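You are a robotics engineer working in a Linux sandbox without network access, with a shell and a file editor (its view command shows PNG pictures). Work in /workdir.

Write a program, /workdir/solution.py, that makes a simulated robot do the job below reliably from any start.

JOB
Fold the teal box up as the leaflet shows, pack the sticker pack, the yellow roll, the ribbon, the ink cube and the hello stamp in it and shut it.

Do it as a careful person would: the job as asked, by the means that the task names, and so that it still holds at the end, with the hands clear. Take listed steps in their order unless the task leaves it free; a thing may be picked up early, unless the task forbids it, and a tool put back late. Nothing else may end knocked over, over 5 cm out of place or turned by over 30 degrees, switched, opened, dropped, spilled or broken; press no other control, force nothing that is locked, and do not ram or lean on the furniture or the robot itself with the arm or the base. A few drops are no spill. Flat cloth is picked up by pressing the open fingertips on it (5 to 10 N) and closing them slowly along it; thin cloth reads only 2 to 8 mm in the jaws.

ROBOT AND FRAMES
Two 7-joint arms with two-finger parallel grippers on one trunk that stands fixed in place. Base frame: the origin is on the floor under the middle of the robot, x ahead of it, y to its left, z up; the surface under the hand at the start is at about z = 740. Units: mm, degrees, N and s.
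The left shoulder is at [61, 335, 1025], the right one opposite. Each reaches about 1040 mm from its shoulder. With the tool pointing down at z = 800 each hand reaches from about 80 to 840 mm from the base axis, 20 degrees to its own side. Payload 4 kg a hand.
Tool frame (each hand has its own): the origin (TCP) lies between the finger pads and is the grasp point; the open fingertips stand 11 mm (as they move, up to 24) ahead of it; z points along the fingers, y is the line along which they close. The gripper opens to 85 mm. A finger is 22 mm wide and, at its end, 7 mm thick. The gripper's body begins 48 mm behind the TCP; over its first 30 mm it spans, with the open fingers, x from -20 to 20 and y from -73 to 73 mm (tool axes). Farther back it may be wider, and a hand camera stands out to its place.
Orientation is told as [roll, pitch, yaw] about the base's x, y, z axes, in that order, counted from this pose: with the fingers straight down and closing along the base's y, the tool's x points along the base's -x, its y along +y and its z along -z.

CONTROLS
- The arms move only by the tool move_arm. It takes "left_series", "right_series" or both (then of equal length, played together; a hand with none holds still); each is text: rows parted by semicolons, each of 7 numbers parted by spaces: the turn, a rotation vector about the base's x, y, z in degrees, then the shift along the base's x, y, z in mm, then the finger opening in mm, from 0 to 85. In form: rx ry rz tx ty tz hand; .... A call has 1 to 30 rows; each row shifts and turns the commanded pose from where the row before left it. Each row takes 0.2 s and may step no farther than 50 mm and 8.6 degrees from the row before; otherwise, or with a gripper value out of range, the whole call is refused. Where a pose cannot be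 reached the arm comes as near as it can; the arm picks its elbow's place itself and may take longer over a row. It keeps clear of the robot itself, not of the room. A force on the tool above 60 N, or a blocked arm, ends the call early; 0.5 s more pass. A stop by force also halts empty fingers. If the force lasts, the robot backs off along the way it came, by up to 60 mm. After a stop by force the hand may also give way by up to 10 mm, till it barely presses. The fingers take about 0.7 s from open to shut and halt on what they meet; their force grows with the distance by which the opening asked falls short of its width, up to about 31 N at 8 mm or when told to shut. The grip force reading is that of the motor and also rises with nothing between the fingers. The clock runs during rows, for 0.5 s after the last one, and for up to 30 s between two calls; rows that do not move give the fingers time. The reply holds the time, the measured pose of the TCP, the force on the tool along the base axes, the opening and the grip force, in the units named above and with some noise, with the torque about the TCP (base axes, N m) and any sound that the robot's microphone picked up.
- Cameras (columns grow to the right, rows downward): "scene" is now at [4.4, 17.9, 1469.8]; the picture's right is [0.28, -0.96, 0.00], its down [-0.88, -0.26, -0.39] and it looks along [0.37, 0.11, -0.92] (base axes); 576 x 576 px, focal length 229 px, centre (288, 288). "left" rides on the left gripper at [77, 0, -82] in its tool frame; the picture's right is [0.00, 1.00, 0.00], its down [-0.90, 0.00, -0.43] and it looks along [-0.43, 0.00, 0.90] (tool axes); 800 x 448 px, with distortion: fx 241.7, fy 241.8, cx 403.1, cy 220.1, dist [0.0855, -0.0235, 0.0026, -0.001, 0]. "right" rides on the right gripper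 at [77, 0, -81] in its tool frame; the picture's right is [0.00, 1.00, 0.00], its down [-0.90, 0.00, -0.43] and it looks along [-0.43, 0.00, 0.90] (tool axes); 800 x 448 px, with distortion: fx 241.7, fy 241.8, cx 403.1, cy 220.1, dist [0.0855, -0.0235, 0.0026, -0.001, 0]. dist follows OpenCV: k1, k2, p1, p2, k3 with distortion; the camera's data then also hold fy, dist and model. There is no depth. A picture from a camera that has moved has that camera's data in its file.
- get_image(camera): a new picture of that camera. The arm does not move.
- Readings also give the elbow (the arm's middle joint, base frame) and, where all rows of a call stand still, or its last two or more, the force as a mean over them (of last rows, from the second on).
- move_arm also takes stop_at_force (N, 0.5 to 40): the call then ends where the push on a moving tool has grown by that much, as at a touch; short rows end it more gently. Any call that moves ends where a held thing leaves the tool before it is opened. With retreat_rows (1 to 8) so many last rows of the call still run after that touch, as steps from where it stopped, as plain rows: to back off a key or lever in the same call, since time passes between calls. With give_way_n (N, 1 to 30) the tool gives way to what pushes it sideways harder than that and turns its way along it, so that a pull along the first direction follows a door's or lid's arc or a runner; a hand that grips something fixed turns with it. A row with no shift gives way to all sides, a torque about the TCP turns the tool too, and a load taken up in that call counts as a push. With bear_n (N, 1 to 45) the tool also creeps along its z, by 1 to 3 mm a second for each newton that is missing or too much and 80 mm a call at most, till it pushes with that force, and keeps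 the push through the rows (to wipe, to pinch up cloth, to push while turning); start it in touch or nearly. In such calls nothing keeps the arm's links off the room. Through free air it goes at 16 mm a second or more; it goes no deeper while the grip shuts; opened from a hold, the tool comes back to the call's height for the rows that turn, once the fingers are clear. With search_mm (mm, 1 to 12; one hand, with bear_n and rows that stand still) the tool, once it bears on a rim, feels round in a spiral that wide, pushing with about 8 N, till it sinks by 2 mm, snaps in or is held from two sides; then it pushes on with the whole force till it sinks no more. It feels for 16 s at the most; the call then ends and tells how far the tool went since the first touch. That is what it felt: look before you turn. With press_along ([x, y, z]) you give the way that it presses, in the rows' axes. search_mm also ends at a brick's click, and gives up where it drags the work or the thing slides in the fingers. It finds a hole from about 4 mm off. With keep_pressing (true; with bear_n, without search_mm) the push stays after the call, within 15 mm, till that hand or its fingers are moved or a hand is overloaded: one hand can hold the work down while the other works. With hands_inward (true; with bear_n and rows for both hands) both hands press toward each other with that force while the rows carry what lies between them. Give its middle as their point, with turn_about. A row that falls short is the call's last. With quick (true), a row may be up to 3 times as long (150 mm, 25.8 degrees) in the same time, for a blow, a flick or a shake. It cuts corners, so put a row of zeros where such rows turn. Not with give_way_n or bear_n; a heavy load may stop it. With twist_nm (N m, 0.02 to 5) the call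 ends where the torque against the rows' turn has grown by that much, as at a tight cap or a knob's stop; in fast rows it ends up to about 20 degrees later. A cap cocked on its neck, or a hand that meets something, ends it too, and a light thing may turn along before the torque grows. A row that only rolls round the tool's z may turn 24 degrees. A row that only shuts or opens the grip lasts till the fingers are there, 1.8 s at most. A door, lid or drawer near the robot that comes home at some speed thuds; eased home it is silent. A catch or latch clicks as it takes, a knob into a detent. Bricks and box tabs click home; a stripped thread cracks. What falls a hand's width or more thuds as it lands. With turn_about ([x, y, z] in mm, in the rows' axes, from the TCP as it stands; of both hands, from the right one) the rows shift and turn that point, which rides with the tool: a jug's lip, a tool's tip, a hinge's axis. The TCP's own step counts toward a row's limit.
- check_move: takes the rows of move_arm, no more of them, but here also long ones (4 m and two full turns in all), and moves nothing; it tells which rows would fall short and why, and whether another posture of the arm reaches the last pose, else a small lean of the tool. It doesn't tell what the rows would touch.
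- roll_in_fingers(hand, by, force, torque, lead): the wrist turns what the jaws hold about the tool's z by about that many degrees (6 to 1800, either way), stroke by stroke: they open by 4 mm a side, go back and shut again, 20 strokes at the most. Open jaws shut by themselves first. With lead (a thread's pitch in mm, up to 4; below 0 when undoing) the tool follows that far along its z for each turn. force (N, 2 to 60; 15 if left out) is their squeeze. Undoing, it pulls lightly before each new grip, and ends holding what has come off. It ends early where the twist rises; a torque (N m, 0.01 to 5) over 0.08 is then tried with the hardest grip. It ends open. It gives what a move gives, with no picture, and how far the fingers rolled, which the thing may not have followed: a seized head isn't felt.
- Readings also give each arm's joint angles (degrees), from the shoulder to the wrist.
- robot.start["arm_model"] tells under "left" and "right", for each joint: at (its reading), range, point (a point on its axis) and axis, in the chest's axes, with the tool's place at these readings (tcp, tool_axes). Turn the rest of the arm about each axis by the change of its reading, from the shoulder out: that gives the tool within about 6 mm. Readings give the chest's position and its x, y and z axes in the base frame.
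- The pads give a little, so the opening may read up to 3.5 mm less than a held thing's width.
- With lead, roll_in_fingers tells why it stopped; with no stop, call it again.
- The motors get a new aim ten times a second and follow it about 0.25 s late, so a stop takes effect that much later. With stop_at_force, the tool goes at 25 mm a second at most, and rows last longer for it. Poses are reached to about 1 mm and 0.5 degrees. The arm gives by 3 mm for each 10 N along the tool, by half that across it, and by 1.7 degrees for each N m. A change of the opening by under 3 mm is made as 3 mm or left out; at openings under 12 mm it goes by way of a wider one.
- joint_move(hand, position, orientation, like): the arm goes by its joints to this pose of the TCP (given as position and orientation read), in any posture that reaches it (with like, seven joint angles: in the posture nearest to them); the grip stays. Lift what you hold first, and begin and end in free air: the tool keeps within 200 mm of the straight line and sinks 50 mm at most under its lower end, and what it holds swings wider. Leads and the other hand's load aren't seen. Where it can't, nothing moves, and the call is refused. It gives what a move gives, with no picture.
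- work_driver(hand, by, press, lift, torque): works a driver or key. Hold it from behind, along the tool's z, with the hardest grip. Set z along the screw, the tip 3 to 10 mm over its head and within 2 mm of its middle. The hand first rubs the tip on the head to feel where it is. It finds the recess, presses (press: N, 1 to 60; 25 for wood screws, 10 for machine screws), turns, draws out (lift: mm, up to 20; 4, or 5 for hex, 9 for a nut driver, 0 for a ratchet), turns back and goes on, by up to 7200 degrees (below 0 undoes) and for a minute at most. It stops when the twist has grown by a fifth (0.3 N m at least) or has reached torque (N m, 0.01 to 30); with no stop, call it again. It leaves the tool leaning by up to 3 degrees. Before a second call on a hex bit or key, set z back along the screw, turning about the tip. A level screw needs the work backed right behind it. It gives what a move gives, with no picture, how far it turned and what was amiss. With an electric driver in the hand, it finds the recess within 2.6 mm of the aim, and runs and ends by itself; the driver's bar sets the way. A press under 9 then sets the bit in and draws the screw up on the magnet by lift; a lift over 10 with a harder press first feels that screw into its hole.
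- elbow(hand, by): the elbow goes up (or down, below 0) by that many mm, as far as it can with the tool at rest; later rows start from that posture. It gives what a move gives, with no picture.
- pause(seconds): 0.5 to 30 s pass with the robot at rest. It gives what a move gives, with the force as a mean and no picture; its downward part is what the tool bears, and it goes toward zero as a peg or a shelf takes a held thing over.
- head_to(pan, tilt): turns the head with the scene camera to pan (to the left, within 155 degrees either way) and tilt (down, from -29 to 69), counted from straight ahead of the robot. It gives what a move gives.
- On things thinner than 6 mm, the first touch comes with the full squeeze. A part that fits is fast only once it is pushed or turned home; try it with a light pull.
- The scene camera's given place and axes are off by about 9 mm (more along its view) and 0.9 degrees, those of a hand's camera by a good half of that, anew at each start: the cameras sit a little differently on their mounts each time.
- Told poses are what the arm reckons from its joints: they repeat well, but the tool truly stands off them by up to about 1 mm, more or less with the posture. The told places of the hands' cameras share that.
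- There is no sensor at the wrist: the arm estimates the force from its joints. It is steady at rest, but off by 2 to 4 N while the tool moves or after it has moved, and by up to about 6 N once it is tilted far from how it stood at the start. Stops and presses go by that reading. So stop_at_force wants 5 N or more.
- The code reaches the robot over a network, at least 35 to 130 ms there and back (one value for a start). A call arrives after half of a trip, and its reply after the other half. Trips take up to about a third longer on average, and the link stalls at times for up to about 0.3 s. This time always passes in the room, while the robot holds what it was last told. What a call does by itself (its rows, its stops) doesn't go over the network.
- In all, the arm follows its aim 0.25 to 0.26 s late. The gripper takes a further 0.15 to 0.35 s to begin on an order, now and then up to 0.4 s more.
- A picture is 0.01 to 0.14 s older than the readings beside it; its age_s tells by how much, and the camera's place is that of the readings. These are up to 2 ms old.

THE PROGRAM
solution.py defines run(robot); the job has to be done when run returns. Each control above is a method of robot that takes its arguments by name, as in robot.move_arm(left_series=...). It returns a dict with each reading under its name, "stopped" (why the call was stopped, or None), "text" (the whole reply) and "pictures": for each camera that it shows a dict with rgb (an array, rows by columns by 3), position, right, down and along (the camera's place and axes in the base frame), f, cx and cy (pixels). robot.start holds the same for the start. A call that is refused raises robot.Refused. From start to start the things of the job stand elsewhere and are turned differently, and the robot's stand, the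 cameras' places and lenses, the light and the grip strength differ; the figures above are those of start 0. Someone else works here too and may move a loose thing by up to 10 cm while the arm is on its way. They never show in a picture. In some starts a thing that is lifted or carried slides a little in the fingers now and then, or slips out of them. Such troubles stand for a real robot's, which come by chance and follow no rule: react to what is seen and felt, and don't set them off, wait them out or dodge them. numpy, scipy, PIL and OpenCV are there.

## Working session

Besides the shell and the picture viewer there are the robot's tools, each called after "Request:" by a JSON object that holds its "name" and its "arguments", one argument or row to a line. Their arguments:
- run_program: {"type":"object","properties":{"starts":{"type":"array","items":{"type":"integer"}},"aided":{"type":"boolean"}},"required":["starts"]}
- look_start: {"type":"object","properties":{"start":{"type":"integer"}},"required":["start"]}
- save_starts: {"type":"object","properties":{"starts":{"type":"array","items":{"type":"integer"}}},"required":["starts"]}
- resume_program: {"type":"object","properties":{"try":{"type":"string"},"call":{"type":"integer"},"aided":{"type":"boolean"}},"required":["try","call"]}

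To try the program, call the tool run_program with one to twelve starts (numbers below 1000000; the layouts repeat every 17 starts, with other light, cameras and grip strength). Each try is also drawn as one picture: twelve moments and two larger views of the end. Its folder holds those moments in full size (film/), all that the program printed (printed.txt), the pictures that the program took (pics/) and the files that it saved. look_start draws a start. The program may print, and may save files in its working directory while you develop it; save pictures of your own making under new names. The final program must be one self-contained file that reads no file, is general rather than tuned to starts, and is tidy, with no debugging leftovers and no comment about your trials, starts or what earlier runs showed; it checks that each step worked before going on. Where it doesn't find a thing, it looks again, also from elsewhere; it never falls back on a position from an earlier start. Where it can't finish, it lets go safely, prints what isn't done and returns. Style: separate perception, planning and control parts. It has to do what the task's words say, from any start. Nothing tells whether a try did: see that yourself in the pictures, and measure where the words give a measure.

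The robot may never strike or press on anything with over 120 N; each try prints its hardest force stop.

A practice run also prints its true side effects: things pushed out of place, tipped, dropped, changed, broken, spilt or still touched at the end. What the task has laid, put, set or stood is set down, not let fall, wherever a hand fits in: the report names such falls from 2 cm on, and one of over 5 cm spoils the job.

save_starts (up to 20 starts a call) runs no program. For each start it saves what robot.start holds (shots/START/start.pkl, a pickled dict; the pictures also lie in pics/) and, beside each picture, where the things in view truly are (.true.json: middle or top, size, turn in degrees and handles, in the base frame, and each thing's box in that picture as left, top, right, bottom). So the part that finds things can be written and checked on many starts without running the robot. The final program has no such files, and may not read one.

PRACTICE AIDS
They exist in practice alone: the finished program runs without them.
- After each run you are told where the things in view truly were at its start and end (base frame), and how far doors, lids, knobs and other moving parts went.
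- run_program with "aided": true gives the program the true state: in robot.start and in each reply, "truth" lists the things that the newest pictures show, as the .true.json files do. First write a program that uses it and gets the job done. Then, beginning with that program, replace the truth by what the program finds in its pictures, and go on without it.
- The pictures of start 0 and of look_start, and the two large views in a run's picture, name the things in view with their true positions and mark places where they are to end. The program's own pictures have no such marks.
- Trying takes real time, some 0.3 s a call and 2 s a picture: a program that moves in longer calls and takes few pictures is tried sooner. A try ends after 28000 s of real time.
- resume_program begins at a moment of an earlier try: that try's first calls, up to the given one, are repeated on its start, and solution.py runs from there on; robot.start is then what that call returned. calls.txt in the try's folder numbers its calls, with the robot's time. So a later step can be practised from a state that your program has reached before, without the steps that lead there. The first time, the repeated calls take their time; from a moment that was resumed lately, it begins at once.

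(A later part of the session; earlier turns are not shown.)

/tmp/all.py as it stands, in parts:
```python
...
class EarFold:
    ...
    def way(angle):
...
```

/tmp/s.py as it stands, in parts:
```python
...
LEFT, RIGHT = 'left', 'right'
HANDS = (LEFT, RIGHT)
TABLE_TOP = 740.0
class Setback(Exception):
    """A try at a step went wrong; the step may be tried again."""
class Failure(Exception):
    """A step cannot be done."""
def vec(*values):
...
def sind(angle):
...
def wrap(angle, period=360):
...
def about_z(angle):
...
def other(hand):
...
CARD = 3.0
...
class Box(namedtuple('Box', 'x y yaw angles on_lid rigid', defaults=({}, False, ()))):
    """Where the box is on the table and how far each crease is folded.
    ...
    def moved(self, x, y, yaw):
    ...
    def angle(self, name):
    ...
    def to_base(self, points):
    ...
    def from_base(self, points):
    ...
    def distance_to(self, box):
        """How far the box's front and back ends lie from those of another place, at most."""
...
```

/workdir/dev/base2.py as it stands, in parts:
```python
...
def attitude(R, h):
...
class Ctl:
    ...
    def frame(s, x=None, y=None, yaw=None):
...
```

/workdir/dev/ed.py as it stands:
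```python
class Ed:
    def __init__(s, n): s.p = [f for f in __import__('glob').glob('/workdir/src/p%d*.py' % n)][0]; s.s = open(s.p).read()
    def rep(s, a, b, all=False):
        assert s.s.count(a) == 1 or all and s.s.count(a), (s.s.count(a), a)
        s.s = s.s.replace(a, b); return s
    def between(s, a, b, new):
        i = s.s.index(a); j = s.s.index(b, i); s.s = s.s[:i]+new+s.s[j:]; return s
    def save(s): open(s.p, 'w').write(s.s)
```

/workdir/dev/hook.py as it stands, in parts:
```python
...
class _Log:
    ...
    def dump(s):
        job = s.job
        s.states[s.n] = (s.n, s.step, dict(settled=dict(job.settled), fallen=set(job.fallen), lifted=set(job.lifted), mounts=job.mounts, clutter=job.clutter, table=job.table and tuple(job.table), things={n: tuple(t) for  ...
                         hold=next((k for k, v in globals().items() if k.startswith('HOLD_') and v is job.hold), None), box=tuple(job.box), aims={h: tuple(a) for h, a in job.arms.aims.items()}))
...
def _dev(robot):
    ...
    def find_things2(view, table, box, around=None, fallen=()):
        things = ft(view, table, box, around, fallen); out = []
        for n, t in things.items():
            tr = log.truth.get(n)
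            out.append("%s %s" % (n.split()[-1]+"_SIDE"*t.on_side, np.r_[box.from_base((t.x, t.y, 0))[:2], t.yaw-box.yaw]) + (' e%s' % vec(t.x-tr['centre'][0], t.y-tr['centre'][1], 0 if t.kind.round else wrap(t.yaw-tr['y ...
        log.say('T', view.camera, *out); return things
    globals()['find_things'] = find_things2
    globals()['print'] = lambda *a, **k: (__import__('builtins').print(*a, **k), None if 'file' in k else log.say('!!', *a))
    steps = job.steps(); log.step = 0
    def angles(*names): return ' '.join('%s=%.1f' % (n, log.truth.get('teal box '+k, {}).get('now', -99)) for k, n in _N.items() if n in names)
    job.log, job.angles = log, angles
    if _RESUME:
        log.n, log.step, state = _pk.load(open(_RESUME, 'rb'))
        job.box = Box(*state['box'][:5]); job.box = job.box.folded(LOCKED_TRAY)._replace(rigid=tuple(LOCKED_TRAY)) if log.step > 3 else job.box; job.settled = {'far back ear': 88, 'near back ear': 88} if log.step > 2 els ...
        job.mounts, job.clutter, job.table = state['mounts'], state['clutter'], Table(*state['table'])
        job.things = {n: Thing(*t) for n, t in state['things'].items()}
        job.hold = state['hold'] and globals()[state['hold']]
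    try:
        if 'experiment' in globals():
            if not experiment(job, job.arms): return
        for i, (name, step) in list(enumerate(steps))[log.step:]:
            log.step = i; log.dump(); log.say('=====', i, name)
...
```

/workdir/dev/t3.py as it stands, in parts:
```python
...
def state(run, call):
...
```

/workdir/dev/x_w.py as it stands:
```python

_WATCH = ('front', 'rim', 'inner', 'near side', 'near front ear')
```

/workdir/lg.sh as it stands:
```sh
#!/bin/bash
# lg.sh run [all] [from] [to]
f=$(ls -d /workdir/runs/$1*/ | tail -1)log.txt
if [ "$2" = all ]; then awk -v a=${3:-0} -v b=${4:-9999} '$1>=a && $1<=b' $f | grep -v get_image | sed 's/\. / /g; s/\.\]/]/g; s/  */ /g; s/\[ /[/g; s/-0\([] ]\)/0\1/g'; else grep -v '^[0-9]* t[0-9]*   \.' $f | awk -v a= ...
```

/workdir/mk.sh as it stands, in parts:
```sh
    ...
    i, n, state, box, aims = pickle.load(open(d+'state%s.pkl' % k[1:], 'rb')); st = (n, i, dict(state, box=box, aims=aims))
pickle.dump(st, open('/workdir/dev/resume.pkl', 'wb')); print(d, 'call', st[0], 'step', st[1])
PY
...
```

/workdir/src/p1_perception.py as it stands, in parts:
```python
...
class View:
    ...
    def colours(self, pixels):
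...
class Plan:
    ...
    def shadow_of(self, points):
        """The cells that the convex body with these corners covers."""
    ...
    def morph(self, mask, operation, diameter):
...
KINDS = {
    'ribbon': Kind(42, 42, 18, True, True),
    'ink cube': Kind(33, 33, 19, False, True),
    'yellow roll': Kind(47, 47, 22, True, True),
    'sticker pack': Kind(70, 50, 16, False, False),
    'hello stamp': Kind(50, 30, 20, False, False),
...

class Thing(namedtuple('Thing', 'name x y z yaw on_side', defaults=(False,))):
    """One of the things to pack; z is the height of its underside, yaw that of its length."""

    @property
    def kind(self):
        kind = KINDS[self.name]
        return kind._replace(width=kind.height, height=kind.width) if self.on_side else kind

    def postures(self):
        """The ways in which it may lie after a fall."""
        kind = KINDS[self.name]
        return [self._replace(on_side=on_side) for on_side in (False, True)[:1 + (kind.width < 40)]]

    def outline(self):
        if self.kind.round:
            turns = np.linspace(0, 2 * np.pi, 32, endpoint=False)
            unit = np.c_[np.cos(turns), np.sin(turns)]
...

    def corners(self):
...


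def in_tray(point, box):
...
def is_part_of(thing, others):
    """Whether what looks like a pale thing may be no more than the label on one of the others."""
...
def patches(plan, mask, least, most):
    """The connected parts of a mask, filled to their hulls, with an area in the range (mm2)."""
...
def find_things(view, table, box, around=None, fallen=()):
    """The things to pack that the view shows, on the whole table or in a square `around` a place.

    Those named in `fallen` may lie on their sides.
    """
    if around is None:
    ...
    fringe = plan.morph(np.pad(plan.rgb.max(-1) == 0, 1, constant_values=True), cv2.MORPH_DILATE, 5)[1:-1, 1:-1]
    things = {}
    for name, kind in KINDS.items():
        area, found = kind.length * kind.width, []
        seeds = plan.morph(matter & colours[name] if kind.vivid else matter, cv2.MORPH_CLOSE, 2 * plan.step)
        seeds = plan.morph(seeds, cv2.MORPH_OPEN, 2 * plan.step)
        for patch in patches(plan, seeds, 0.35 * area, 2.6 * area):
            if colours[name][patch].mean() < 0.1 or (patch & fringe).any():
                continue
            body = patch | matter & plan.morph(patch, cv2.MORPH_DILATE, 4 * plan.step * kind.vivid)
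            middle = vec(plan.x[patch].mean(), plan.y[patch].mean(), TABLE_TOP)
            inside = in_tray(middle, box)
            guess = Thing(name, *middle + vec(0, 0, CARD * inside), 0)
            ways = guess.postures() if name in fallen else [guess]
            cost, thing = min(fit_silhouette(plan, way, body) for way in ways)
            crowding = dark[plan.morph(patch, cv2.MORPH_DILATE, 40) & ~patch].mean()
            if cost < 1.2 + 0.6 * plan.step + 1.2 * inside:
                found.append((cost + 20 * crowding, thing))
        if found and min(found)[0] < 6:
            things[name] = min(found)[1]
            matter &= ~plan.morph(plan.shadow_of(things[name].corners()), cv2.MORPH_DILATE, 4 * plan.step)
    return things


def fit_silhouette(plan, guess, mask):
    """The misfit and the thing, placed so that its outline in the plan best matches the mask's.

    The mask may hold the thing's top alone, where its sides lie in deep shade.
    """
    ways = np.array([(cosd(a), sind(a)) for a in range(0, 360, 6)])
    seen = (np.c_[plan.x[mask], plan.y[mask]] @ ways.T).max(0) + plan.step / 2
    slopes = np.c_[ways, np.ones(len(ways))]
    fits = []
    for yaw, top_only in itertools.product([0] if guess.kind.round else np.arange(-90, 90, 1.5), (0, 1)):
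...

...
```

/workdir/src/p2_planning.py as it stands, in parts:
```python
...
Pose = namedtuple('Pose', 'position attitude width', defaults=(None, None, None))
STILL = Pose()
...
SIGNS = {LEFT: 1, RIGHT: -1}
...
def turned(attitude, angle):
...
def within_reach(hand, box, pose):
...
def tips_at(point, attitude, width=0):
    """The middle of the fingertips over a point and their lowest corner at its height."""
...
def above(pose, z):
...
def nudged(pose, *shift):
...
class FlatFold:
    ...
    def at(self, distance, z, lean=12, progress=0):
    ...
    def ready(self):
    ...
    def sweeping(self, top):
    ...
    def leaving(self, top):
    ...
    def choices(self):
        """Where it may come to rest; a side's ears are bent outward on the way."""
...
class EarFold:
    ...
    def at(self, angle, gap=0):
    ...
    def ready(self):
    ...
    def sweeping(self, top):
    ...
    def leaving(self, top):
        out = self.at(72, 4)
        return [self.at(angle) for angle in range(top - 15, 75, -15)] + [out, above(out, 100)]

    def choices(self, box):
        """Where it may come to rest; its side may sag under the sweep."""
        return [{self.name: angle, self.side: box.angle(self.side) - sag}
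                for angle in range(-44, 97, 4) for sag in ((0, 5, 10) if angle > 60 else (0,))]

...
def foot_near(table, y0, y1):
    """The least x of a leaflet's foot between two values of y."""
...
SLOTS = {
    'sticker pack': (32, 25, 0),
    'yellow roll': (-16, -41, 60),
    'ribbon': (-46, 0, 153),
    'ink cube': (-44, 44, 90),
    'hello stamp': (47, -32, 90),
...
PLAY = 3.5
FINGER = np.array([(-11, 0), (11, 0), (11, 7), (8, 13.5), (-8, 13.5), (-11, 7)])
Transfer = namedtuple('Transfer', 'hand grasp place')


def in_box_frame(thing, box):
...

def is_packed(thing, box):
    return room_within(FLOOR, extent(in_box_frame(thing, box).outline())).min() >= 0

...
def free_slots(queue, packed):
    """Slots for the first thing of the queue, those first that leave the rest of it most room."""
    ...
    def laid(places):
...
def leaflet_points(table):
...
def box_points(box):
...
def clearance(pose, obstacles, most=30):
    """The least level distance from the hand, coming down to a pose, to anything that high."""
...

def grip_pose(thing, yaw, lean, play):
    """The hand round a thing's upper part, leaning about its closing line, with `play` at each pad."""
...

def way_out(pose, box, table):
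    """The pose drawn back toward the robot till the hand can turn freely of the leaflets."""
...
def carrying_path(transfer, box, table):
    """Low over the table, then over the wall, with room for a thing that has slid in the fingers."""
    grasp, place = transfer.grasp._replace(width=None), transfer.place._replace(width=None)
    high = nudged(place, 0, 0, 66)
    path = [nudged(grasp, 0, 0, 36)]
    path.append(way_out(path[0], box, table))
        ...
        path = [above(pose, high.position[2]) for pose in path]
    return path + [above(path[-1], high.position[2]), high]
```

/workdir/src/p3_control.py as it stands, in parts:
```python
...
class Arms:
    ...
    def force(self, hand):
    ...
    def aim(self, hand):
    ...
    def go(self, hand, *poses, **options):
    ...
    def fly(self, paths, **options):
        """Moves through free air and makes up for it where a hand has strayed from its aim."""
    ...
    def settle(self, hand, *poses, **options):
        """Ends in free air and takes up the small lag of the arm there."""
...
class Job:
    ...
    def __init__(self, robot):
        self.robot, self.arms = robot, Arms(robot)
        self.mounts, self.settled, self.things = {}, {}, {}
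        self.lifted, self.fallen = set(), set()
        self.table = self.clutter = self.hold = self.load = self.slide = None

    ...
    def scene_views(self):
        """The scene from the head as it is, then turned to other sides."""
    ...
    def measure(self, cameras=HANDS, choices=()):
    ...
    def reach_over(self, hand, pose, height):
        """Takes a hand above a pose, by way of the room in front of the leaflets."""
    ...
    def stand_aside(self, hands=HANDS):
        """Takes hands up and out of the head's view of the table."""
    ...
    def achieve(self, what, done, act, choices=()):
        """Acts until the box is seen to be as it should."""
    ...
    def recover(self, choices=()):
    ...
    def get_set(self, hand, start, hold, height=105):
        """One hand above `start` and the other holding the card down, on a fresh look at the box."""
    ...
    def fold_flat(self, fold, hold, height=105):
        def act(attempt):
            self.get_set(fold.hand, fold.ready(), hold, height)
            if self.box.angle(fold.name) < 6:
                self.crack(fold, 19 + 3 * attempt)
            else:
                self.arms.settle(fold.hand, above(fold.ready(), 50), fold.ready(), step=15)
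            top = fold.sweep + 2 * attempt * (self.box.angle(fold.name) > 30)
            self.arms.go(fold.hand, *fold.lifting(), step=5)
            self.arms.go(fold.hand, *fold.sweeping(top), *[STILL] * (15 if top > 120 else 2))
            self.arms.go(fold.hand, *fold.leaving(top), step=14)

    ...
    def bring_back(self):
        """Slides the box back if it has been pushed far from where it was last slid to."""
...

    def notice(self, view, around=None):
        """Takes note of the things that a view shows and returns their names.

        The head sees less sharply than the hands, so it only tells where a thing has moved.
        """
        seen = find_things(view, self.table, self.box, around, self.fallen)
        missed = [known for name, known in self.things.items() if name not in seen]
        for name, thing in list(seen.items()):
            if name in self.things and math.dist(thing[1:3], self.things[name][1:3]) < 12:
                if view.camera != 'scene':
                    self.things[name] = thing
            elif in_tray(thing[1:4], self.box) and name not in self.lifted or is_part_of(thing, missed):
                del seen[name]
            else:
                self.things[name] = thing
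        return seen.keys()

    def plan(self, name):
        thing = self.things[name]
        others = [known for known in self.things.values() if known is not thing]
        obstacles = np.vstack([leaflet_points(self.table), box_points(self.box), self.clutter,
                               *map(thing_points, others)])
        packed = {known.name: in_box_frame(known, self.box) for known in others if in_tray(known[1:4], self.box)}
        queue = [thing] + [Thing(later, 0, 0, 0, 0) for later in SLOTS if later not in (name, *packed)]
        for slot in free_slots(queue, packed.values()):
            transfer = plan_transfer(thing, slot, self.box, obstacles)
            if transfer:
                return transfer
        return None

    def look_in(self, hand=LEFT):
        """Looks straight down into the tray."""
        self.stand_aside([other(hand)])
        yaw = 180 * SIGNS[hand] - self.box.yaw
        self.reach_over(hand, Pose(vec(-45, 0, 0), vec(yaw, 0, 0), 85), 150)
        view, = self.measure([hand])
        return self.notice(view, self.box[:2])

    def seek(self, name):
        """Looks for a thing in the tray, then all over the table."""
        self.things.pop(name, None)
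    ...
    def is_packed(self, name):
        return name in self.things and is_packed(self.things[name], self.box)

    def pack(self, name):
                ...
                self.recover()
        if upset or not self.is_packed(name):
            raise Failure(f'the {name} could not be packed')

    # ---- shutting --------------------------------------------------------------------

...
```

View /workdir/pics/m.png

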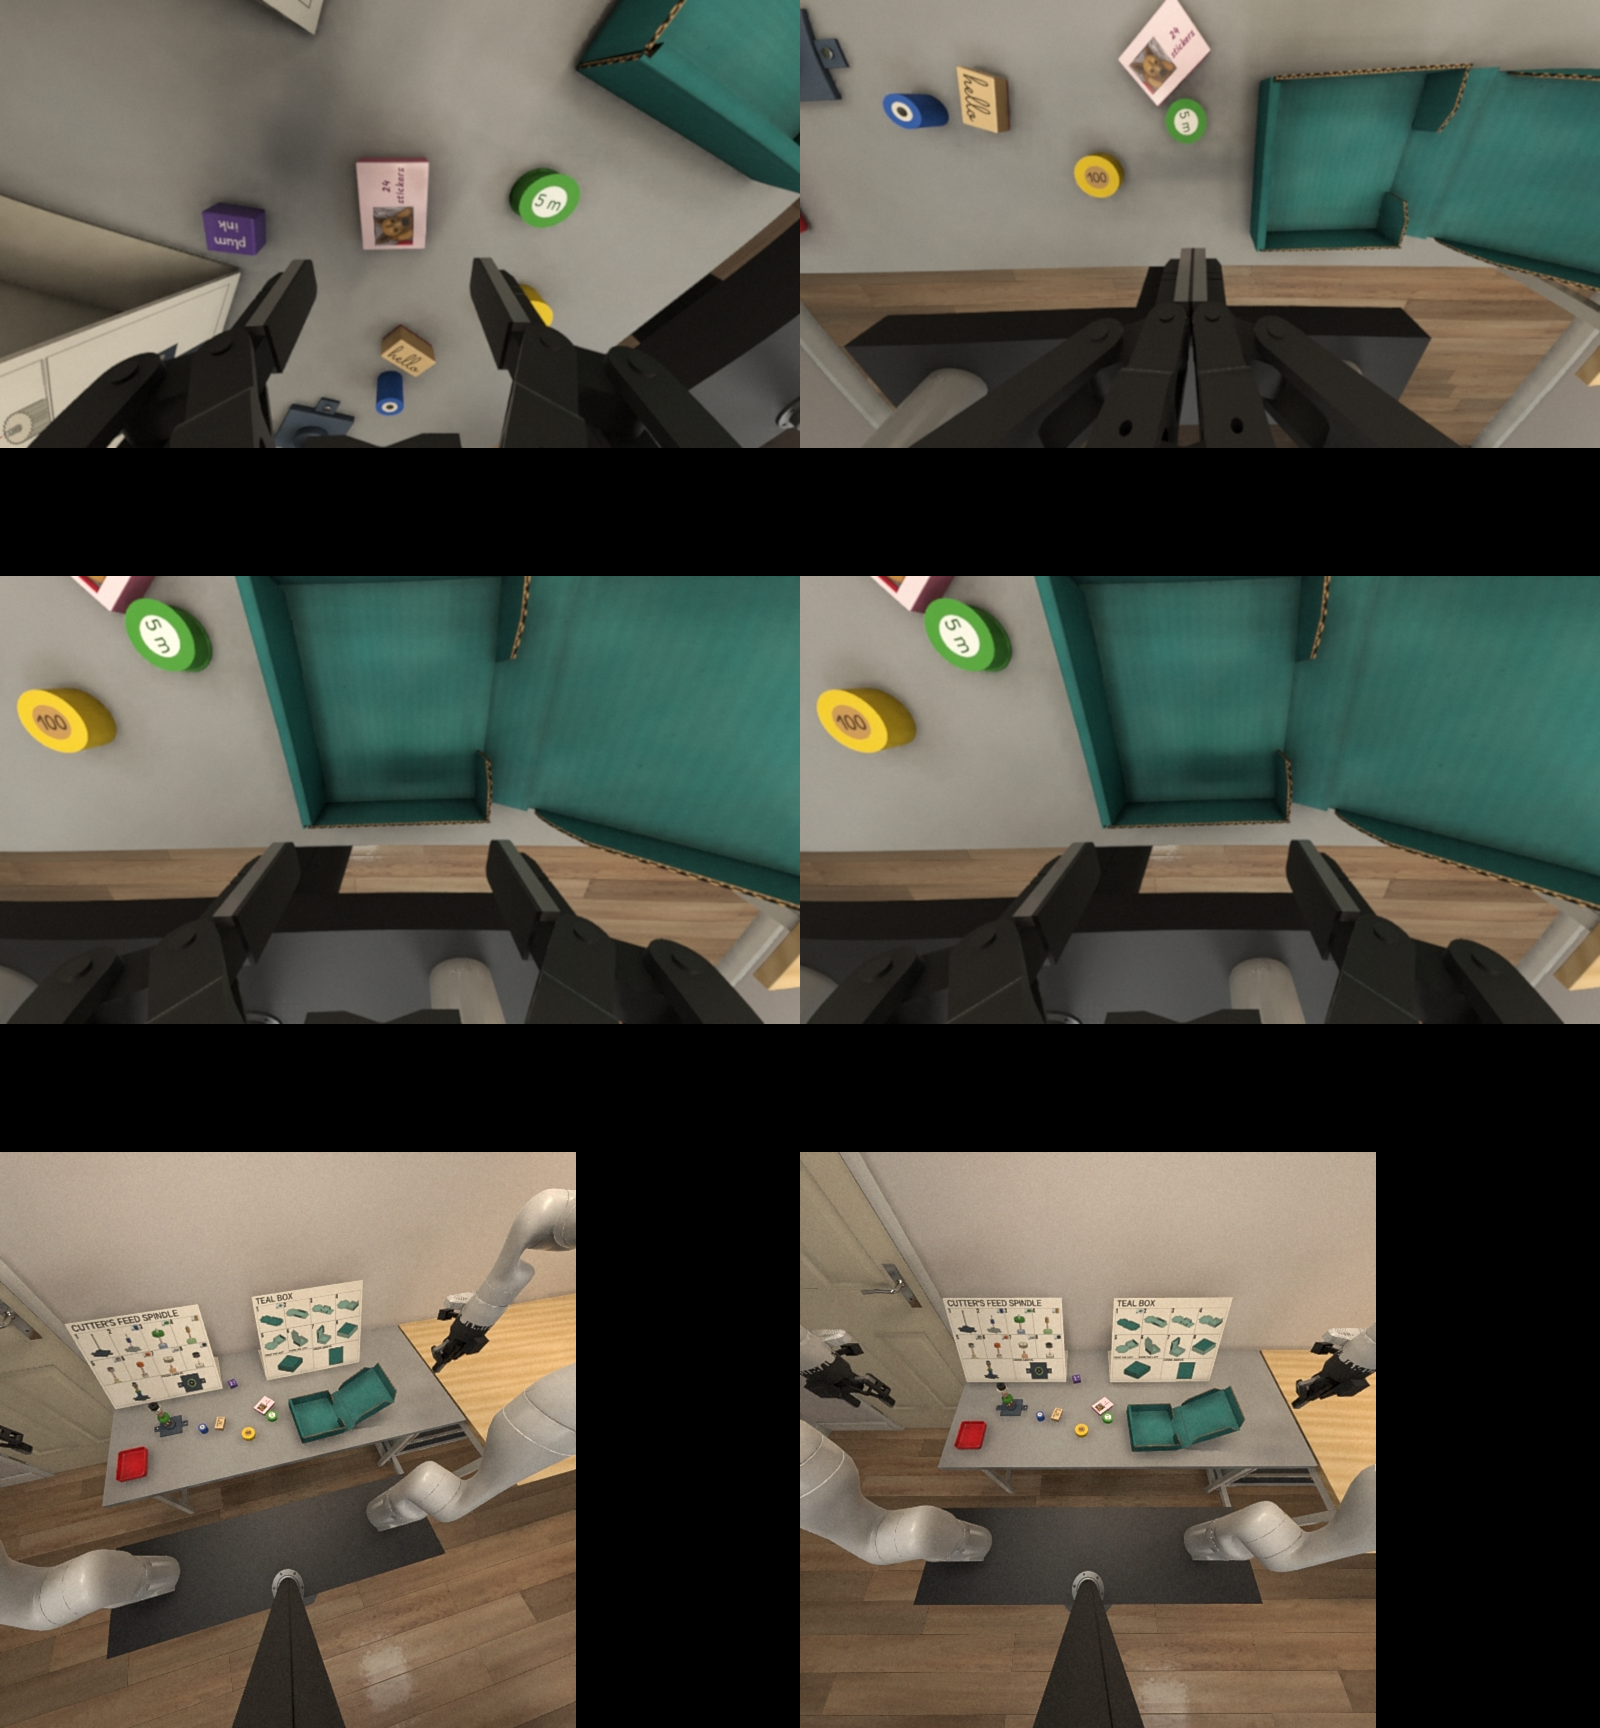

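```bash
cd /workdir; cat > /tmp/e.py <<'EOF'
import sys; sys.path.insert(0,'/workdir/dev')
from ed import Ed
e = Ed(1)
e.rep('''class Thing(namedtuple('Thing', 'name x y z yaw on_side', defaults=(False,))):
    """One of the things to pack; z is the height of its underside, yaw that of its length."""
''','''class Thing(namedtuple('Thing', 'name x y z yaw on_side askew', defaults=(False, False))):
    """One of the things to pack; z is the height of its underside, yaw that of its length.

    One that is `askew` seems to lean or to lie on something, so its place is only roughly known.
    """
''')
e.rep('''    Those named in `fallen` may lie on their sides.
''','''    Those named in `fallen` may lie on their sides or askew.
''')
e.between('''    things = {}
    for name, kind in KINDS.items():''','''def fit_silhouette''','''    things = {}

    def sightings(name, seeds):
        kind = KINDS[name]
        seeds = plan.morph(plan.morph(seeds, cv2.MORPH_CLOSE, 2 * plan.step), cv2.MORPH_OPEN, 2 * plan.step)
        for patch in patches(plan, seeds, 0.35 * kind.length * kind.width, 2.6 * kind.length * kind.width):
            if colours[name][patch].mean() >= 0.1 and not (patch & fringe).any():
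                middle = vec(plan.x[patch].mean(), plan.y[patch].mean(), TABLE_TOP)
                guess = Thing(name, *middle + vec(0, 0, CARD * in_tray(middle, box)), 0)
                yield patch, guess.postures() if name in fallen else [guess]

    for name, kind in KINDS.items():
        found = []
        for patch, ways in sightings(name, matter & colours[name] if kind.vivid else matter):
            body = patch | matter & plan.morph(patch, cv2.MORPH_DILATE, 4 * plan.step * kind.vivid)
            cost, thing = min(fit_silhouette(plan, way, body) for way in ways)
            crowding = dark[plan.morph(patch, cv2.MORPH_DILATE, 40) & ~patch].mean()
            if cost < 1.2 + 0.6 * plan.step + 1.2 * (thing.z > TABLE_TOP):
                found.append((cost + 20 * crowding, thing))
        if found and min(found)[0] < 6:
            things[name] = min(found)[1]
            matter &= ~plan.morph(plan.shadow_of(things[name].corners()), cv2.MORPH_DILATE, 4 * plan.step)
    for name in set(fallen) - set(things) if view.camera != 'scene' else ():
        found = [fit_silhouette(plan, way._replace(z=way.z + rise), patch)
                 for patch, ways in sightings(name, matter & colours[name]) for way in ways for rise in (0, 18)]
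        if found and min(found)[0] < 7:
            thing = min(found)[1]
            things[name] = thing._replace(z=TABLE_TOP + CARD * in_tray(thing[1:4], box), askew=True)
    return things


''')
e.save()

e = Ed(2)
e.rep('''        return [self.at(angle) for angle in range(top - 15, 75, -15)] + [out, above(out, 100)]
''','''        watch = nudged(above(out, 100), 0, 25 * (self.sv < 0), 0)
        return [self.at(angle) for angle in range(top - 15, 75, -15)] + [out, above(out, 100), watch]
''')
e.rep("for angle in range(-44, 97, 4) for sag", "for angle in range(-44, 105, 4) for sag")
e.rep('''Transfer = namedtuple('Transfer', 'hand grasp place')
''','''

class Transfer(namedtuple('Transfer', 'thing hand grasp place')):
    """How a thing is taken and where it is set down, in the tray or on the table."""

    @property
    def into_tray(self):
        return np.abs(self.place.position[:2]).max() < 85
''')
e.rep('''def is_packed(thing, box):
    return room_within''','''def is_packed(thing, box):
    return not thing.askew and room_within''')
e.between('''def grip_pose(''','''def way_out(''','''def grip_pose(thing, yaw, lean, play, width):
    """The hand round a thing's upper part, leaning about its closing line, with `play` at each pad."""
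    point = thing.x, thing.y, thing.z + max(8, thing.kind.height - 12) - 11 * sind(abs(lean))
    return tips_at(point, turned(vec(0, lean, 0), yaw), width)._replace(width=min(85, width + 2 * play))


def can_take(hand, box, grasp):
    return within_reach(hand, box, grasp) and within_reach(hand, box, above(grasp, 130))


def plan_transfer(thing, slot, box, obstacles):
    """The hand and the poses with which a thing is best taken and set in its slot, or None."""
    obstacles, local, kind = box.from_base(obstacles), in_box_frame(thing, box), thing.kind
    period = 15 if kind.round else 90 if kind.length == kind.width else 180
    options = []
    for hand, lean, end in itertools.product(HANDS, (0, 10, -10, 20, -20), slot.yaw + np.arange(-360, 361, 180)):
        place = grip_pose(slot, end, lean, PLAY, kind.width)
        room = clearance(place, obstacles, 4.5) if within_reach(hand, box, above(place, 90)) else 0
        if room < 2.5:
            continue
        for yaw, play in itertools.product(wrap(local.yaw, period) + np.arange(-360, 361, period), (11, 5)):
            cost = abs(yaw - end) / 90 + abs(lean) / 4 + 6 * (hand == RIGHT) - play / 2 - 3 * room
            options.append((cost, Transfer(thing, hand, grip_pose(local, yaw, lean, play, kind.width), place)))
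    best, found = np.inf, None
    for cost, transfer in sorted(options, key=lambda option: option[0]):
        if cost - 18 > best:
            break
        if can_take(transfer.hand, box, transfer.grasp):
            room = clearance(transfer.grasp, obstacles, 18)
            if room > 2.5 and cost - room < best:
                best, found = cost - room, transfer
    return found


def open_spot(thing, box, table, obstacles):
    """A place on the table, in front of the box and near the thing, with room all round it."""
    spots = np.array([(x, y, TABLE_TOP) for y in box.y + np.arange(190, 520, 15)
                      for x in np.arange(max(340, table.near + 65), min(620, foot_near(table, y - 260, y + 130) - 115), 15)])
    margins = 40 * (obstacles[:, 2] > TABLE_TOP + 60)
    room = [(np.linalg.norm(obstacles[:, :2] - spot[:2], axis=1) - margins).min(initial=85) for spot in spots]
    return spots[np.argmax(room - 0.05 * np.linalg.norm(spots - thing[1:4], axis=1))]


def plan_shift(thing, box, table, obstacles):
    """How a thing is taken in whatever grip there is room for and set down in the open, or None.

    For one that lies askew, the fingers may come down on its neighbours.
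    """
    local, kind = in_box_frame(thing, box), thing.kind
    shift = box.from_base(open_spot(thing, box, table, obstacles)) - local[1:4]
    obstacles, options = box.from_base(obstacles), []
    turns, offsets = (range(-360, 361, 15), (0,)) if kind.round else (range(-360, 361, 90), (0, 0.27, -0.27))
    for turn, offset, lean, play in itertools.product(turns, offsets, (0, 15, -15), (10, 4)):
        yaw, (length, width) = local.yaw + turn, kind[:2] if turn % 180 == 0 else kind[1::-1]
        grasp = nudged(grip_pose(local, yaw, lean, play, width), *(offset * length * about_z(yaw)[:, 0]))
        place = nudged(grasp, *shift)
        hands = [hand for hand in HANDS if can_take(hand, box, grasp) and can_take(hand, box, place)]
        for rise in (0, 18)[:1 + thing.askew] if hands else ():
            room = clearance(nudged(grasp, 0, 0, rise), obstacles, 10)
            if room > 2 and clearance(place, obstacles, 5) > 2:
                merit = room + play - 25 * abs(offset) - abs(lean) / 4 - width / 10 - rise - 3 * (hands[0] == RIGHT)
                options.append((merit, Transfer(thing, hands[0], grasp, place)))
                break
    return max(options, key=lambda option: option[0], default=(0, None))[1]


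''')
e.between('''    """Low over the table, then over the wall''','''    path = [nudged(grasp, 0, 0, 36)]''','''    """Low over the table and in the tray, but over the wall with room for a thing that has slid."""
    grasp, place = transfer.grasp._replace(width=None), transfer.place._replace(width=None)
    ends = np.array([grasp.position[:2], place.position[:2]])
    low = nudged(place, 0, 0, 45)
    high = nudged(place, 0, 0, 66) if ends[:, 1].min() < 170 and np.abs(ends).max() > 60 else low
''')
e.rep('''[above(path[-1], high.position[2]), high]''','''[above(path[-1], high.position[2]), high, *[STILL] * (high is not low), low]''')
e.save()

e = Ed(3)
e.rep('''        self.mounts, self.settled, self.things = {}, {}, {}
        self.lifted, self.fallen = set(), set()
''','''        self.mounts, self.settled, self.things, self.fallen = {}, {}, {}, {}
        self.lifted, self.laid = set(), set()
''')
e.rep('''        def act(attempt):
            self.get_set(ear.hand, ear.ready(), hold)
            top = ear.sweep + 3 * attempt
            self.arms.settle(ear.hand, ear.ready(), step=25)
            self.arms.go(ear.hand, *ear.sweeping(top), *[STILL] * 15)
            self.arms.go(ear.hand, *ear.leaving(top))

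        self.achieve(f'folding the {ear.name}', lambda: self.box.angle(ear.name) >= ear.least, act,
                     ear.choices(self.box))
''','''        """Sweeps an ear round.  Each sweep leaves it further in, so the look need be less strict."""
        sweeps = []

        def act(attempt):
            self.get_set(ear.hand, ear.ready(), hold)
            top = ear.sweep + 3 * attempt
            self.arms.settle(ear.hand, ear.ready(), step=25)
            self.arms.go(ear.hand, *ear.sweeping(top), *[STILL] * 15)
            self.arms.go(ear.hand, *ear.leaving(top))
            sweeps.append(top)

        self.achieve(f'folding the {ear.name}', lambda: self.box.angle(ear.name) >= ear.least - 3 * len(sweeps[1:]),
                     act, ear.choices(self.box))
''')
e.between('''    def notice(self''','''    # ---- shutting''','''    def notice(self, view, around=None):
        """Takes note of the things that a view shows and returns their names.

        The head sees less sharply than the hands, so it only tells where a thing has moved.
        """
        seen = find_things(view, self.table, self.box, around, self.fallen)
        missed = [known for name, known in self.things.items() if name not in seen]
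        for name, thing in list(seen.items()):
            if thing.askew and name in self.laid and name in self.things:
                del seen[name]
            elif name in self.things and math.dist(thing[1:3], self.things[name][1:3]) < 12:
                if view.camera != 'scene':
                    self.things[name] = thing
            elif in_tray(thing[1:4], self.box) and name not in self.lifted or is_part_of(thing, missed):
                del seen[name]
            else:
                self.things[name] = thing
        return seen.keys()

    def obstacles_to(self, thing):
        others = [known for known in self.things.values() if known is not thing]
        return np.vstack([leaflet_points(self.table), box_points(self.box), self.clutter, *map(thing_points, others)])

    def plan(self, name):
        """A transfer to the tray or, failing that, one that brings the thing into the open."""
        thing, obstacles = self.things[name], self.obstacles_to(self.things[name])
        packed = {known.name: in_box_frame(known, self.box) for known in self.things.values()
                  if known is not thing and in_tray(known[1:4], self.box)}
        queue = [thing] + [Thing(later, 0, 0, 0, 0) for later in SLOTS if later not in (name, *packed)]
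        for slot in () if thing.askew else free_slots(queue, packed.values()):
            transfer = plan_transfer(thing, slot, self.box, obstacles)
            if transfer:
                return transfer
        nearby = [known for known in self.things.values() if math.dist(known[1:3], thing[1:3]) < 90]
        for known in sorted(nearby, key=lambda known: math.dist(known[1:3], thing[1:3])):
            transfer = plan_shift(known, self.box, self.table, self.obstacles_to(known))
            if transfer:
                return transfer
        return None

    def look_down(self, point, height, hand=LEFT):
        """Brings a hand's camera straight over a point that is given in the base frame."""
        pose = Pose(self.box.from_base(point) - vec(45, 0, 0), vec(180 * SIGNS[hand] - self.box.yaw, 0, 0), 85)
        self.stand_aside([other(hand)])
        self.reach_over(hand, way_out(pose, self.box, self.table), height)

    def look_in(self, hand=LEFT):
        self.look_down(self.box.origin, 150, hand)
        view, = self.measure([hand])
        return self.notice(view, self.box[:2])

    def seek(self, name):
        """Looks for a thing where it fell, in the tray, then all over the table."""
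        if name in self.fallen:
            self.look_down(self.fallen[name], 150)
            if name in self.notice(self.view(LEFT), self.fallen[name][:2]):
                return
        if name in self.look_in():
            return
        self.stand_aside()
        if not any(name in self.notice(scene) for scene in self.scene_views()):
            for y in (0, 200, 400):
                self.look_down(vec(max(425, self.table.near + 165), y, TABLE_TOP), 230)
                if name in self.notice(self.view(LEFT)):
                    return
            raise Setback('it is not to be seen')

    def home_in(self, name):
        """Brings a hand over what is to be taken, till a close look shows it where it is expected.

        Returns the transfer, or None if the thing turns out to be packed.
        """
        for _ in range(self.TRIES):
            if name not in self.things:
                self.seek(name)
            if self.is_packed(name):
                return None
            transfer = self.plan(name)
            if transfer is None:
                del self.things[name]
                raise Setback('there is no room to take it')
            known = transfer.thing
            self.stand_aside([other(transfer.hand)])
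            self.reach_over(transfer.hand, transfer.grasp, 105)
            if known.name not in self.notice(self.view(transfer.hand), known[1:3]):
                del self.things[known.name]
            elif math.dist(known[1:3], self.things[known.name][1:3]) < 12 and not self.is_packed(name):
                closer = self.plan(name)
                if closer and (closer.thing.name, closer.hand) == (known.name, transfer.hand):
                    return closer
        raise Setback('it was not found at close range')

    def pick(self, transfer):
        """Takes a thing; a fallen one may turn out to lie otherwise than it seemed."""
        arms, (thing, hand, grasp, place) = self.arms, transfer
        widths = [way.kind.width for way in (thing.postures() if thing.name in self.fallen else [thing])]
        self.reach_over(hand, grasp, 105)
        arms.settle(hand, nudged(grasp, 0, 0, 60 if thing.askew else 28), step=30)
        if arms.go(hand, grasp, step=10, stop_at_force=12):
            if not thing.askew or arms.aim(hand).position[2] > grasp.position[2] + 25:
                raise Setback('the fingers met something on their way down')
            arms.shift(hand, 0, 0, 4)
        arms.go(hand, *[Pose(width=min(widths) - 9)] * 5)
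        held = arms.width(hand) + 1
        if transfer.into_tray:
            width = min(widths, key=lambda width: abs(held - width))
            good, opening = abs(held - width) <= 4, width + 2 * PLAY
        else:
            good, opening = held > min(widths) - 4, held + 16
        if not good:
            raise Setback('it is not between the fingers')
        del self.things[thing.name]
        self.lifted.add(thing.name)
        self.laid.discard(thing.name)
        self.load = transfer._replace(place=place._replace(width=opening))

    def place(self):
        arms, transfer, box = self.arms, self.load, self.box
        thing, hand, grasp, place = transfer
        path = carrying_path(transfer, box, self.table)
        arms.go(hand, path[0], step=15, carrying=True)
        arms.fly({hand: [*path[1:], STILL]}, step=35, carrying=True)
        if transfer.into_tray:
            self.measure([hand])
            if box.distance_to(self.box) > 20:
                self.box = box
                raise Setback('the box has moved')
        arms.settle(hand, path[-1], carrying=True)
        arms.go(hand, nudged(place, 0, 0, -2)._replace(width=None), step=10, stop_at_force=7, carrying=True)
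        if transfer.into_tray and arms.aim(hand).position[2] > place.position[2] + 12:
            raise Setback('it does not go down to the floor')
        self.unload(place)
        if transfer.into_tray:
            self.laid.add(thing.name)
        else:
            x, y, z = thing[1:4] + box.to_base(place.position) - box.to_base(grasp.position)
            self.things[thing.name] = thing._replace(x=x, y=y, z=z)

    def unload(self, pose):
        hand, self.load = self.load.hand, None
        self.arms.go(hand, *[Pose(width=pose.width)] * 4)
        self.arms.go(hand, above(self.arms.aim(hand), 90), step=20)

    def put_back(self):
        """Sets what a hand still holds down where it was taken from, or notes where it fell."""
        arms, load = self.arms, self.load
        if load and arms.width(load.hand) > arms.aims[load.hand].width + 3:
            grasp, height = load.grasp._replace(width=None), max(100, arms.aim(load.hand).position[2])
            start, end = above(arms.aim(load.hand), height), above(grasp, height)
            arms.go(load.hand, start, way_out(start, self.box, self.table),
                    way_out(end, self.box, self.table), end, nudged(grasp, 0, 0, 25))
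            arms.go(load.hand, grasp, step=10, stop_at_force=7)
            self.unload(load.grasp)
            self.things[load.thing.name] = load.thing
        elif load:
            self.fallen[load.thing.name] = arms.aims[load.hand].position
        self.load = None

    def is_packed(self, name):
        """Whether a thing was set down in the tray, rather than fell in, and is seen to lie well there."""
        return name in self.laid and name in self.things and is_packed(self.things[name], self.box)

    def pack(self, name):
        upset = False
        for _ in range(3 * self.TRIES):
            try:
                if upset:
                    self.bring_back()
                    self.look_in()
                    upset = False
                transfer = self.home_in(name)
                if transfer is None:
                    return
                self.pick(transfer)
                self.place()
                if transfer.into_tray:
                    self.look_in(transfer.hand)
            except Setback as setback:
                print(f'packing the {name}: {setback}')
                upset = True
                self.recover()
        self.laid.add(name)
        if name not in self.look_in() or not self.is_packed(name):
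            raise Failure(f'the {name} could not be packed')

''')
e.save()
EOF
python3 /tmp/e.py
python3 - <<'EOF'
p='/workdir/dev/hook.py'; s=open(p).read()
s=s.replace("fallen=set(job.fallen), lifted=set(job.lifted),","fallen=dict(job.fallen), laid=set(job.laid), slide=job.slide and (tuple(job.slide[0]), job.slide[1], tuple(job.slide[2])), lifted=set(job.lifted),")
s=s.replace("job.fallen = state.get('fallen', set());","job.fallen = state.get('fallen', {}); job.fallen = job.fallen if isinstance(job.fallen, dict) else {n: state['aims']['left'][0] for n in job.fallen}; job.laid = state.get('laid', set(list(SLOTS)[:max(0, log.step-7)])); sl = state.get('slide'); job.slide = sl and (Box(*sl[0]), sl[1], Pose(*sl[2]));")
s=s.replace('''n.split()[-1]+"_SIDE"*t.on_side''','''n.split()[-1]+"_SIDE"*t.on_side+"_ASKEW"*t.askew''')
open(p,'w').write(s)
EOF
./mk.sh 084_start90 299 7 dev/x_w.py
```

```text
/workdir/runs/084_start90/ call 299 step 7
```

Request:
{"name": "resume_program", "arguments": {
  "try": "084_start90",
  "call": 299,
  "aided": true
}}

```text
start 90: the program ran to its end; ended at 829 s after 19 calls; force stops 0; side effects: order pack was dropped, not set down; sticker pack was let fall 6 cm into its place; picture: runs/085_start90/film.png
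truly, at the start (base frame, mm): teal box middle [388.0, -229.0, 741.0], turned 172.0 degrees; sticker pack middle [369.0, 82.0, 748.0], turned -104.0 degrees; teal box inside top [388.0, -230.0, 743.0], turned 172.0 degrees; yellow roll middle [358.0, 177.0, 751.0], turned 91.0 degrees; ribbon middle [476.0, 42.0, 749.0], turned 8.0 degrees; ink cube middle [284.0, 67.0, 749.0], turned -111.0 degrees; hello stamp middle [495.0, 217.0, 750.0], turned 79.0 degrees; teal box leaflet middle [681.0, -165.0, 873.0], turned -91.0 degrees; teal box left side middle [496.0, -245.0, 741.0], turned to 0.0 degrees (shut 90.0, open 0.0); black thumb nut middle [450.0, 400.0, 867.0], turned -90.0 degrees; teal box left front ear middle [512.0, -139.0, 741.0], turned to -0.0 degrees (shut 90.0, open 0.0); white drive gear middle [450.0, 400.0, 853.0], turned -90.0 degrees; orange collar middle [450.0, 400.0, 841.0], turned -90.0 degrees; teal box left back ear middle [481.0, -347.0, 741.0], turned to 0.0 degrees (shut 90.0, open 0.0); ball bearing middle [450.0, 400.0, 829.0], turned -90.0 degrees; brass sleeve middle [450.0, 400.0, 815.0], turned -90.0 degrees
truly, at the end (base frame, mm): teal box middle [401.0, -239.0, 741.0], turned -177.0 degrees; sticker pack middle [432.0, -213.0, 751.0], turned -177.0 degrees; teal box inside top [401.0, -240.0, 743.0], turned -177.0 degrees; yellow roll middle [358.0, 177.0, 751.0], turned 91.0 degrees; ribbon middle [476.0, 42.0, 749.0], turned 8.0 degrees; ink cube middle [284.0, 67.0, 749.0], turned -111.0 degrees; hello stamp middle [495.0, 217.0, 750.0], turned 79.0 degrees; teal box right side middle [314.0, -243.0, 764.0], turned to 88.7 degrees (shut 90.0, open 0.0); teal box wall top middle [397.0, -160.0, 787.0], turned to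 79.7 degrees (shut 90.0, open 0.0); teal box right front ear middle [338.0, -163.0, 765.0], turned to 89.6 degrees (shut 90.0, open 0.0); teal box lid flap middle [414.0, -472.0, 886.0], turned to 51.9 degrees (shut 90.0, open 0.0); teal box right back ear middle [344.0, -322.0, 765.0], turned to 86.3 degrees (shut 90.0, open 0.0); teal box inner wall middle [397.0, -164.0, 766.0], turned to 99.2 degrees (shut 90.0, open 0.0); teal box front wall middle [396.0, -157.0, 764.0], turned to 89.4 degrees (shut 90.0, open 0.0); teal box back wall middle [407.0, -337.0, 756.0], turned to 39.7 degrees (shut 90.0, open 0.0); teal box right lid wing middle [330.0, -409.0, 834.0], turned to 94.0 degrees (shut 90.0, open 0.0)
truly, parts that move: teal box left side turns from 90 (shut) to 0 (open) degrees: 0 at the start, 0 to 147.8 on the way, 88.7 at the end; teal box left front ear turns from 90 (shut) to 0 (open) degrees: -0 at the start, -31.8 to 152.3 on the way, 89.6 at the end; teal box left back ear turns from 90 (shut) to 0 (open) degrees: 0 at the start, -31.7 to 154 on the way, 86 at the end; teal box back wall turns from 90 (shut) to 0 (open) degrees: -0 at the start, -0.1 to 91.2 on the way, 39.7 at the end; teal box lid turns from 90 (shut) to 0 (open) degrees: 0 at the start, -0.2 to 1.4 on the way, -0 at the end; teal box inner wall turns from 90 (shut) to 0 (open) degrees: 0 at the start, 0 to 121.5 on the way, 99.2 at the end; teal box wall top turns from 90 (shut) to 0 (open) degrees: -0 at the start, -0 to 81 on the way, 79.7 at the end; teal box right lid wing turns from 90 (shut) to 0 (open) degrees: 0 at the start, 0 to 165.9 on the way, 94 at the end
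done t=829
```

```bash
cd /workdir; cat > l3.sh <<'EOF'
#!/bin/bash
# l3.sh [run] [from] [to]: compact packing log
r=${1:-$(ls runs | tail -1)}; W=500 ./lg.sh $r all ${2:-0} ${3:-999} | sed 's/near side=.*inner=[0-9.-]*//; s/ r \[[^]]*\] F\[[^]]*\] w[0-9.]*//; s/ j[0-9-]*,[0-9-]*//; s/; the commanded.*//; s/ fs [0-9].*//; s/(left hand): the force.*/touch/' | cut -c1-${C:-210}
EOF
chmod +x l3.sh; ./l3.sh
```

```text
299 t0 ===== 7 packing the sticker pack
300 t790 fly 1485 l [-90 0 150] F[1 -1 0] w84.7  
301 t790 T left
302 t792 fly 1485 l [-44 0 149] F[-1 1 2] w84.7  
303 t792 M 0.88 all 0.88 [400.6 -238.5 3.2] err [-0.4 0.5 0.2]
303 t792 T left pack [31.3 24.6 2.8] e[-1.5 -0.2 0 ]
304 t798 fly 1485 l [31 24 105] F[-1 1 0] w60.0  
305 t798 T left pack [31.8 24.6 2.8] e[-1 -0.1 0 ]
306 t807 fly 1485 l [31 24 105] F[0 1 0] w60.0  
307 t808 pick 2029 l [31 24 60] F[0 0 -1] w60.0  
308 t810 pick 2030 l [32 25 33] F[-2 0 1] w60.0  
309 t812 pick 2034 l [32 25 33] F[-1 0 2] w49.2  
310 t813 place 2052 l [32 25 78] F[2 0 0] w49.2  
311 t815 fly 1485 l [32 22 77] F[-1 0 1] w49.2  
312 t815 M 0.66 all 0.66 [400.4 -237.3 3.2] err [-0.6 1.7 0.2]
313 t817 place 2059 l [32 22 77] F[1 1 0] w49.2  
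314 t820 place 2060 l [32 22 33] F[1 0 4] w49.2  stopped in row 5 touch
315 t821 unload 2072 l [32 22 32] F[1 0 4] w57.6  
316 t822 unload 2073 l [32 22 90] F[1 1 1] w57.6  
317 t829 fly 1485 l [-47 0 150] F[3 3 2] w85.2  
318 t829 M 0.87 all 0.87 [400.5 -238.1 3.2] err [-0.5 0.9 0.2]
318 t829 T left pack [31.6 24 -0.2] e[-1.3 0.6 0 ]
318 t829 !! done t=829
```

```bash
cd /workdir; cat > /tmp/e.py <<'EOF'
import sys; sys.path.insert(0,'/workdir/dev')
from ed import Ed
e = Ed(2)
e.rep('''def grip_pose(thing, yaw, lean, play, width):''','''def grip_depth(thing):
    return min(12, thing.kind.height - 8)


def grip_pose(thing, yaw, lean, play, width):''')
e.rep("thing.z + max(8, thing.kind.height - 12) - 11 * sind(abs(lean))", "thing.z + thing.kind.height - grip_depth(thing) - 11 * sind(abs(lean))")
e.rep('''    """Low over the table and in the tray, but over the wall with room for a thing that has slid."""''',
'''    """As low as can be: the thing just clears the wall even if it has slid down to the fingertips."""''')
e.rep('''    low = nudged(place, 0, 0, 45)
    high = nudged(place, 0, 0, 66) if ends[:, 1].min() < 170 and np.abs(ends).max() > 60 else low
''','''    low = nudged(place, 0, 0, 42)
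    crossing = ends[:, 1].min() < 170 and np.abs(ends).max() > 60
    high = above(place, place.position[2] + 51 - CARD * transfer.into_tray + grip_depth(transfer.thing)) if crossing else low
''')
e.save()
e = Ed(3)
e.rep('''        self.lifted, self.laid = set(), set()
''','''        self.lifted = set()
''')
e.rep("if thing.askew and name in self.laid and name in self.things:", "if thing.askew and self.is_packed(name):")
e.rep("        self.laid.discard(thing.name)\n", "")
e.rep('''        if transfer.into_tray:
            self.laid.add(thing.name)
        else:
''','''        if not transfer.into_tray:
''')
e.rep('''        """Whether a thing was set down in the tray, rather than fell in, and is seen to lie well there."""
        return name in self.laid and name in self.things and''','''        return name in self.things and''')
e.rep('''        self.laid.add(name)
        if name not in self.look_in() or not self.is_packed(name):''','''        if upset or not self.is_packed(name):''')
e.save()
p='/workdir/dev/hook.py'; s=open(p).read()
s=s.replace("laid=set(job.laid), ","").replace(" job.laid = state.get('laid', set(list(SLOTS)[:max(0, log.step-7)]));","")
open(p,'w').write(s)
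EOF
python3 /tmp/e.py
cat > dev/x_carry.py <<'EOF'
_WATCH = ()
def experiment(job, arms):
    th = job.things['sticker pack']; loc = in_box_frame(th, job.box); aim = arms.aim(LEFT)
    yaw = aim.attitude[0]; end = min(np.arange(-360, 361, 180), key=lambda e: abs(e - yaw))
    tr = Transfer(th, LEFT, aim._replace(width=72), grip_pose(Thing('sticker pack', 32, 22, 3, 0), end, 0, PLAY, 50))
    job.load = tr; job.lifted.add(th.name); del job.things[th.name]
    try: job.place()
    except Setback as s:
        print(s); job.recover(); job.look_in()
EOF
./mk.sh 084_start90 291 7 dev/x_carry.py
```

```text
/workdir/runs/084_start90/ call 291 step 7
```

Request:
{"name": "resume_program", "arguments": {
  "try": "084_start90",
  "call": 291,
  "aided": true
}}

```text
start 90: the program ran to its end; ended at 790 s after 9 calls; force stops 0; side effects: order pack was dropped, not set down; sticker pack was let fall 5 cm into its place; picture: runs/086_start90/film.png
truly, at the start (base frame, mm): teal box middle [388.0, -229.0, 741.0], turned 172.0 degrees; sticker pack middle [369.0, 82.0, 748.0], turned -104.0 degrees; teal box inside top [388.0, -230.0, 743.0], turned 172.0 degrees; yellow roll middle [358.0, 177.0, 751.0], turned 91.0 degrees; ribbon middle [476.0, 42.0, 749.0], turned 8.0 degrees; ink cube middle [284.0, 67.0, 749.0], turned -111.0 degrees; hello stamp middle [495.0, 217.0, 750.0], turned 79.0 degrees; teal box leaflet middle [681.0, -165.0, 873.0], turned -91.0 degrees; teal box left side middle [496.0, -245.0, 741.0], turned to 0.0 degrees (shut 90.0, open 0.0); black thumb nut middle [450.0, 400.0, 867.0], turned -90.0 degrees; teal box left front ear middle [512.0, -139.0, 741.0], turned to -0.0 degrees (shut 90.0, open 0.0);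 white drive gear middle [450.0, 400.0, 853.0], turned -90.0 degrees; orange collar middle [450.0, 400.0, 841.0], turned -90.0 degrees; teal box left back ear middle [481.0, -347.0, 741.0], turned to 0.0 degrees (shut 90.0, open 0.0); ball bearing middle [450.0, 400.0, 829.0], turned -90.0 degrees; brass sleeve middle [450.0, 400.0, 815.0], turned -90.0 degrees
truly, at the end (base frame, mm): teal box middle [401.0, -239.0, 741.0], turned -177.0 degrees; sticker pack middle [431.0, -210.0, 751.0], turned -177.0 degrees; teal box inside top [401.0, -240.0, 743.0], turned -177.0 degrees; yellow roll middle [358.0, 177.0, 751.0], turned 91.0 degrees; ribbon middle [476.0, 42.0, 749.0], turned 8.0 degrees; ink cube middle [284.0, 67.0, 749.0], turned -111.0 degrees; hello stamp middle [495.0, 217.0, 750.0], turned 79.0 degrees; teal box right side middle [314.0, -243.0, 764.0], turned to 88.7 degrees (shut 90.0, open 0.0); teal box wall top middle [397.0, -160.0, 787.0], turned to 79.7 degrees (shut 90.0, open 0.0); teal box right front ear middle [338.0, -164.0, 765.0], turned to 89.6 degrees (shut 90.0, open 0.0); teal box lid flap middle [414.0, -472.0, 885.0], turned to 51.9 degrees (shut 90.0, open 0.0); teal box right back ear middle [344.0, -322.0, 765.0], turned to 86.3 degrees (shut 90.0, open 0.0); teal box inner wall middle [397.0, -164.0, 766.0], turned to 99.2 degrees (shut 90.0, open 0.0); teal box front wall middle [396.0, -157.0, 764.0], turned to 89.4 degrees (shut 90.0, open 0.0); teal box back wall middle [407.0, -337.0, 756.0], turned to 39.6 degrees (shut 90.0, open 0.0); teal box right lid wing middle [330.0, -410.0, 834.0], turned to 94.0 degrees (shut 90.0, open 0.0)
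truly, parts that move: teal box left side turns from 90 (shut) to 0 (open) degrees: 0 at the start, 0 to 147.8 on the way, 88.7 at the end; teal box left front ear turns from 90 (shut) to 0 (open) degrees: -0 at the start, -31.8 to 152.3 on the way, 89.6 at the end; teal box left back ear turns from 90 (shut) to 0 (open) degrees: 0 at the start, -31.7 to 154 on the way, 86 at the end; teal box back wall turns from 90 (shut) to 0 (open) degrees: -0 at the start, -0.1 to 91.2 on the way, 39.6 at the end; teal box lid turns from 90 (shut) to 0 (open) degrees: 0 at the start, -0.3 to 1.4 on the way, -0.3 at the end; teal box inner wall turns from 90 (shut) to 0 (open) degrees: 0 at the start, 0 to 121.5 on the way, 99.2 at the end; teal box wall top turns from 90 (shut) to 0 (open) degrees: -0 at the start, -0 to 81 on the way, 79.7 at the end; teal box right lid wing turns from 90 (shut) to 0 (open) degrees: 0 at the start, 0 to 165.9 on the way, 94 at the end
it slipped out of the fingers
```

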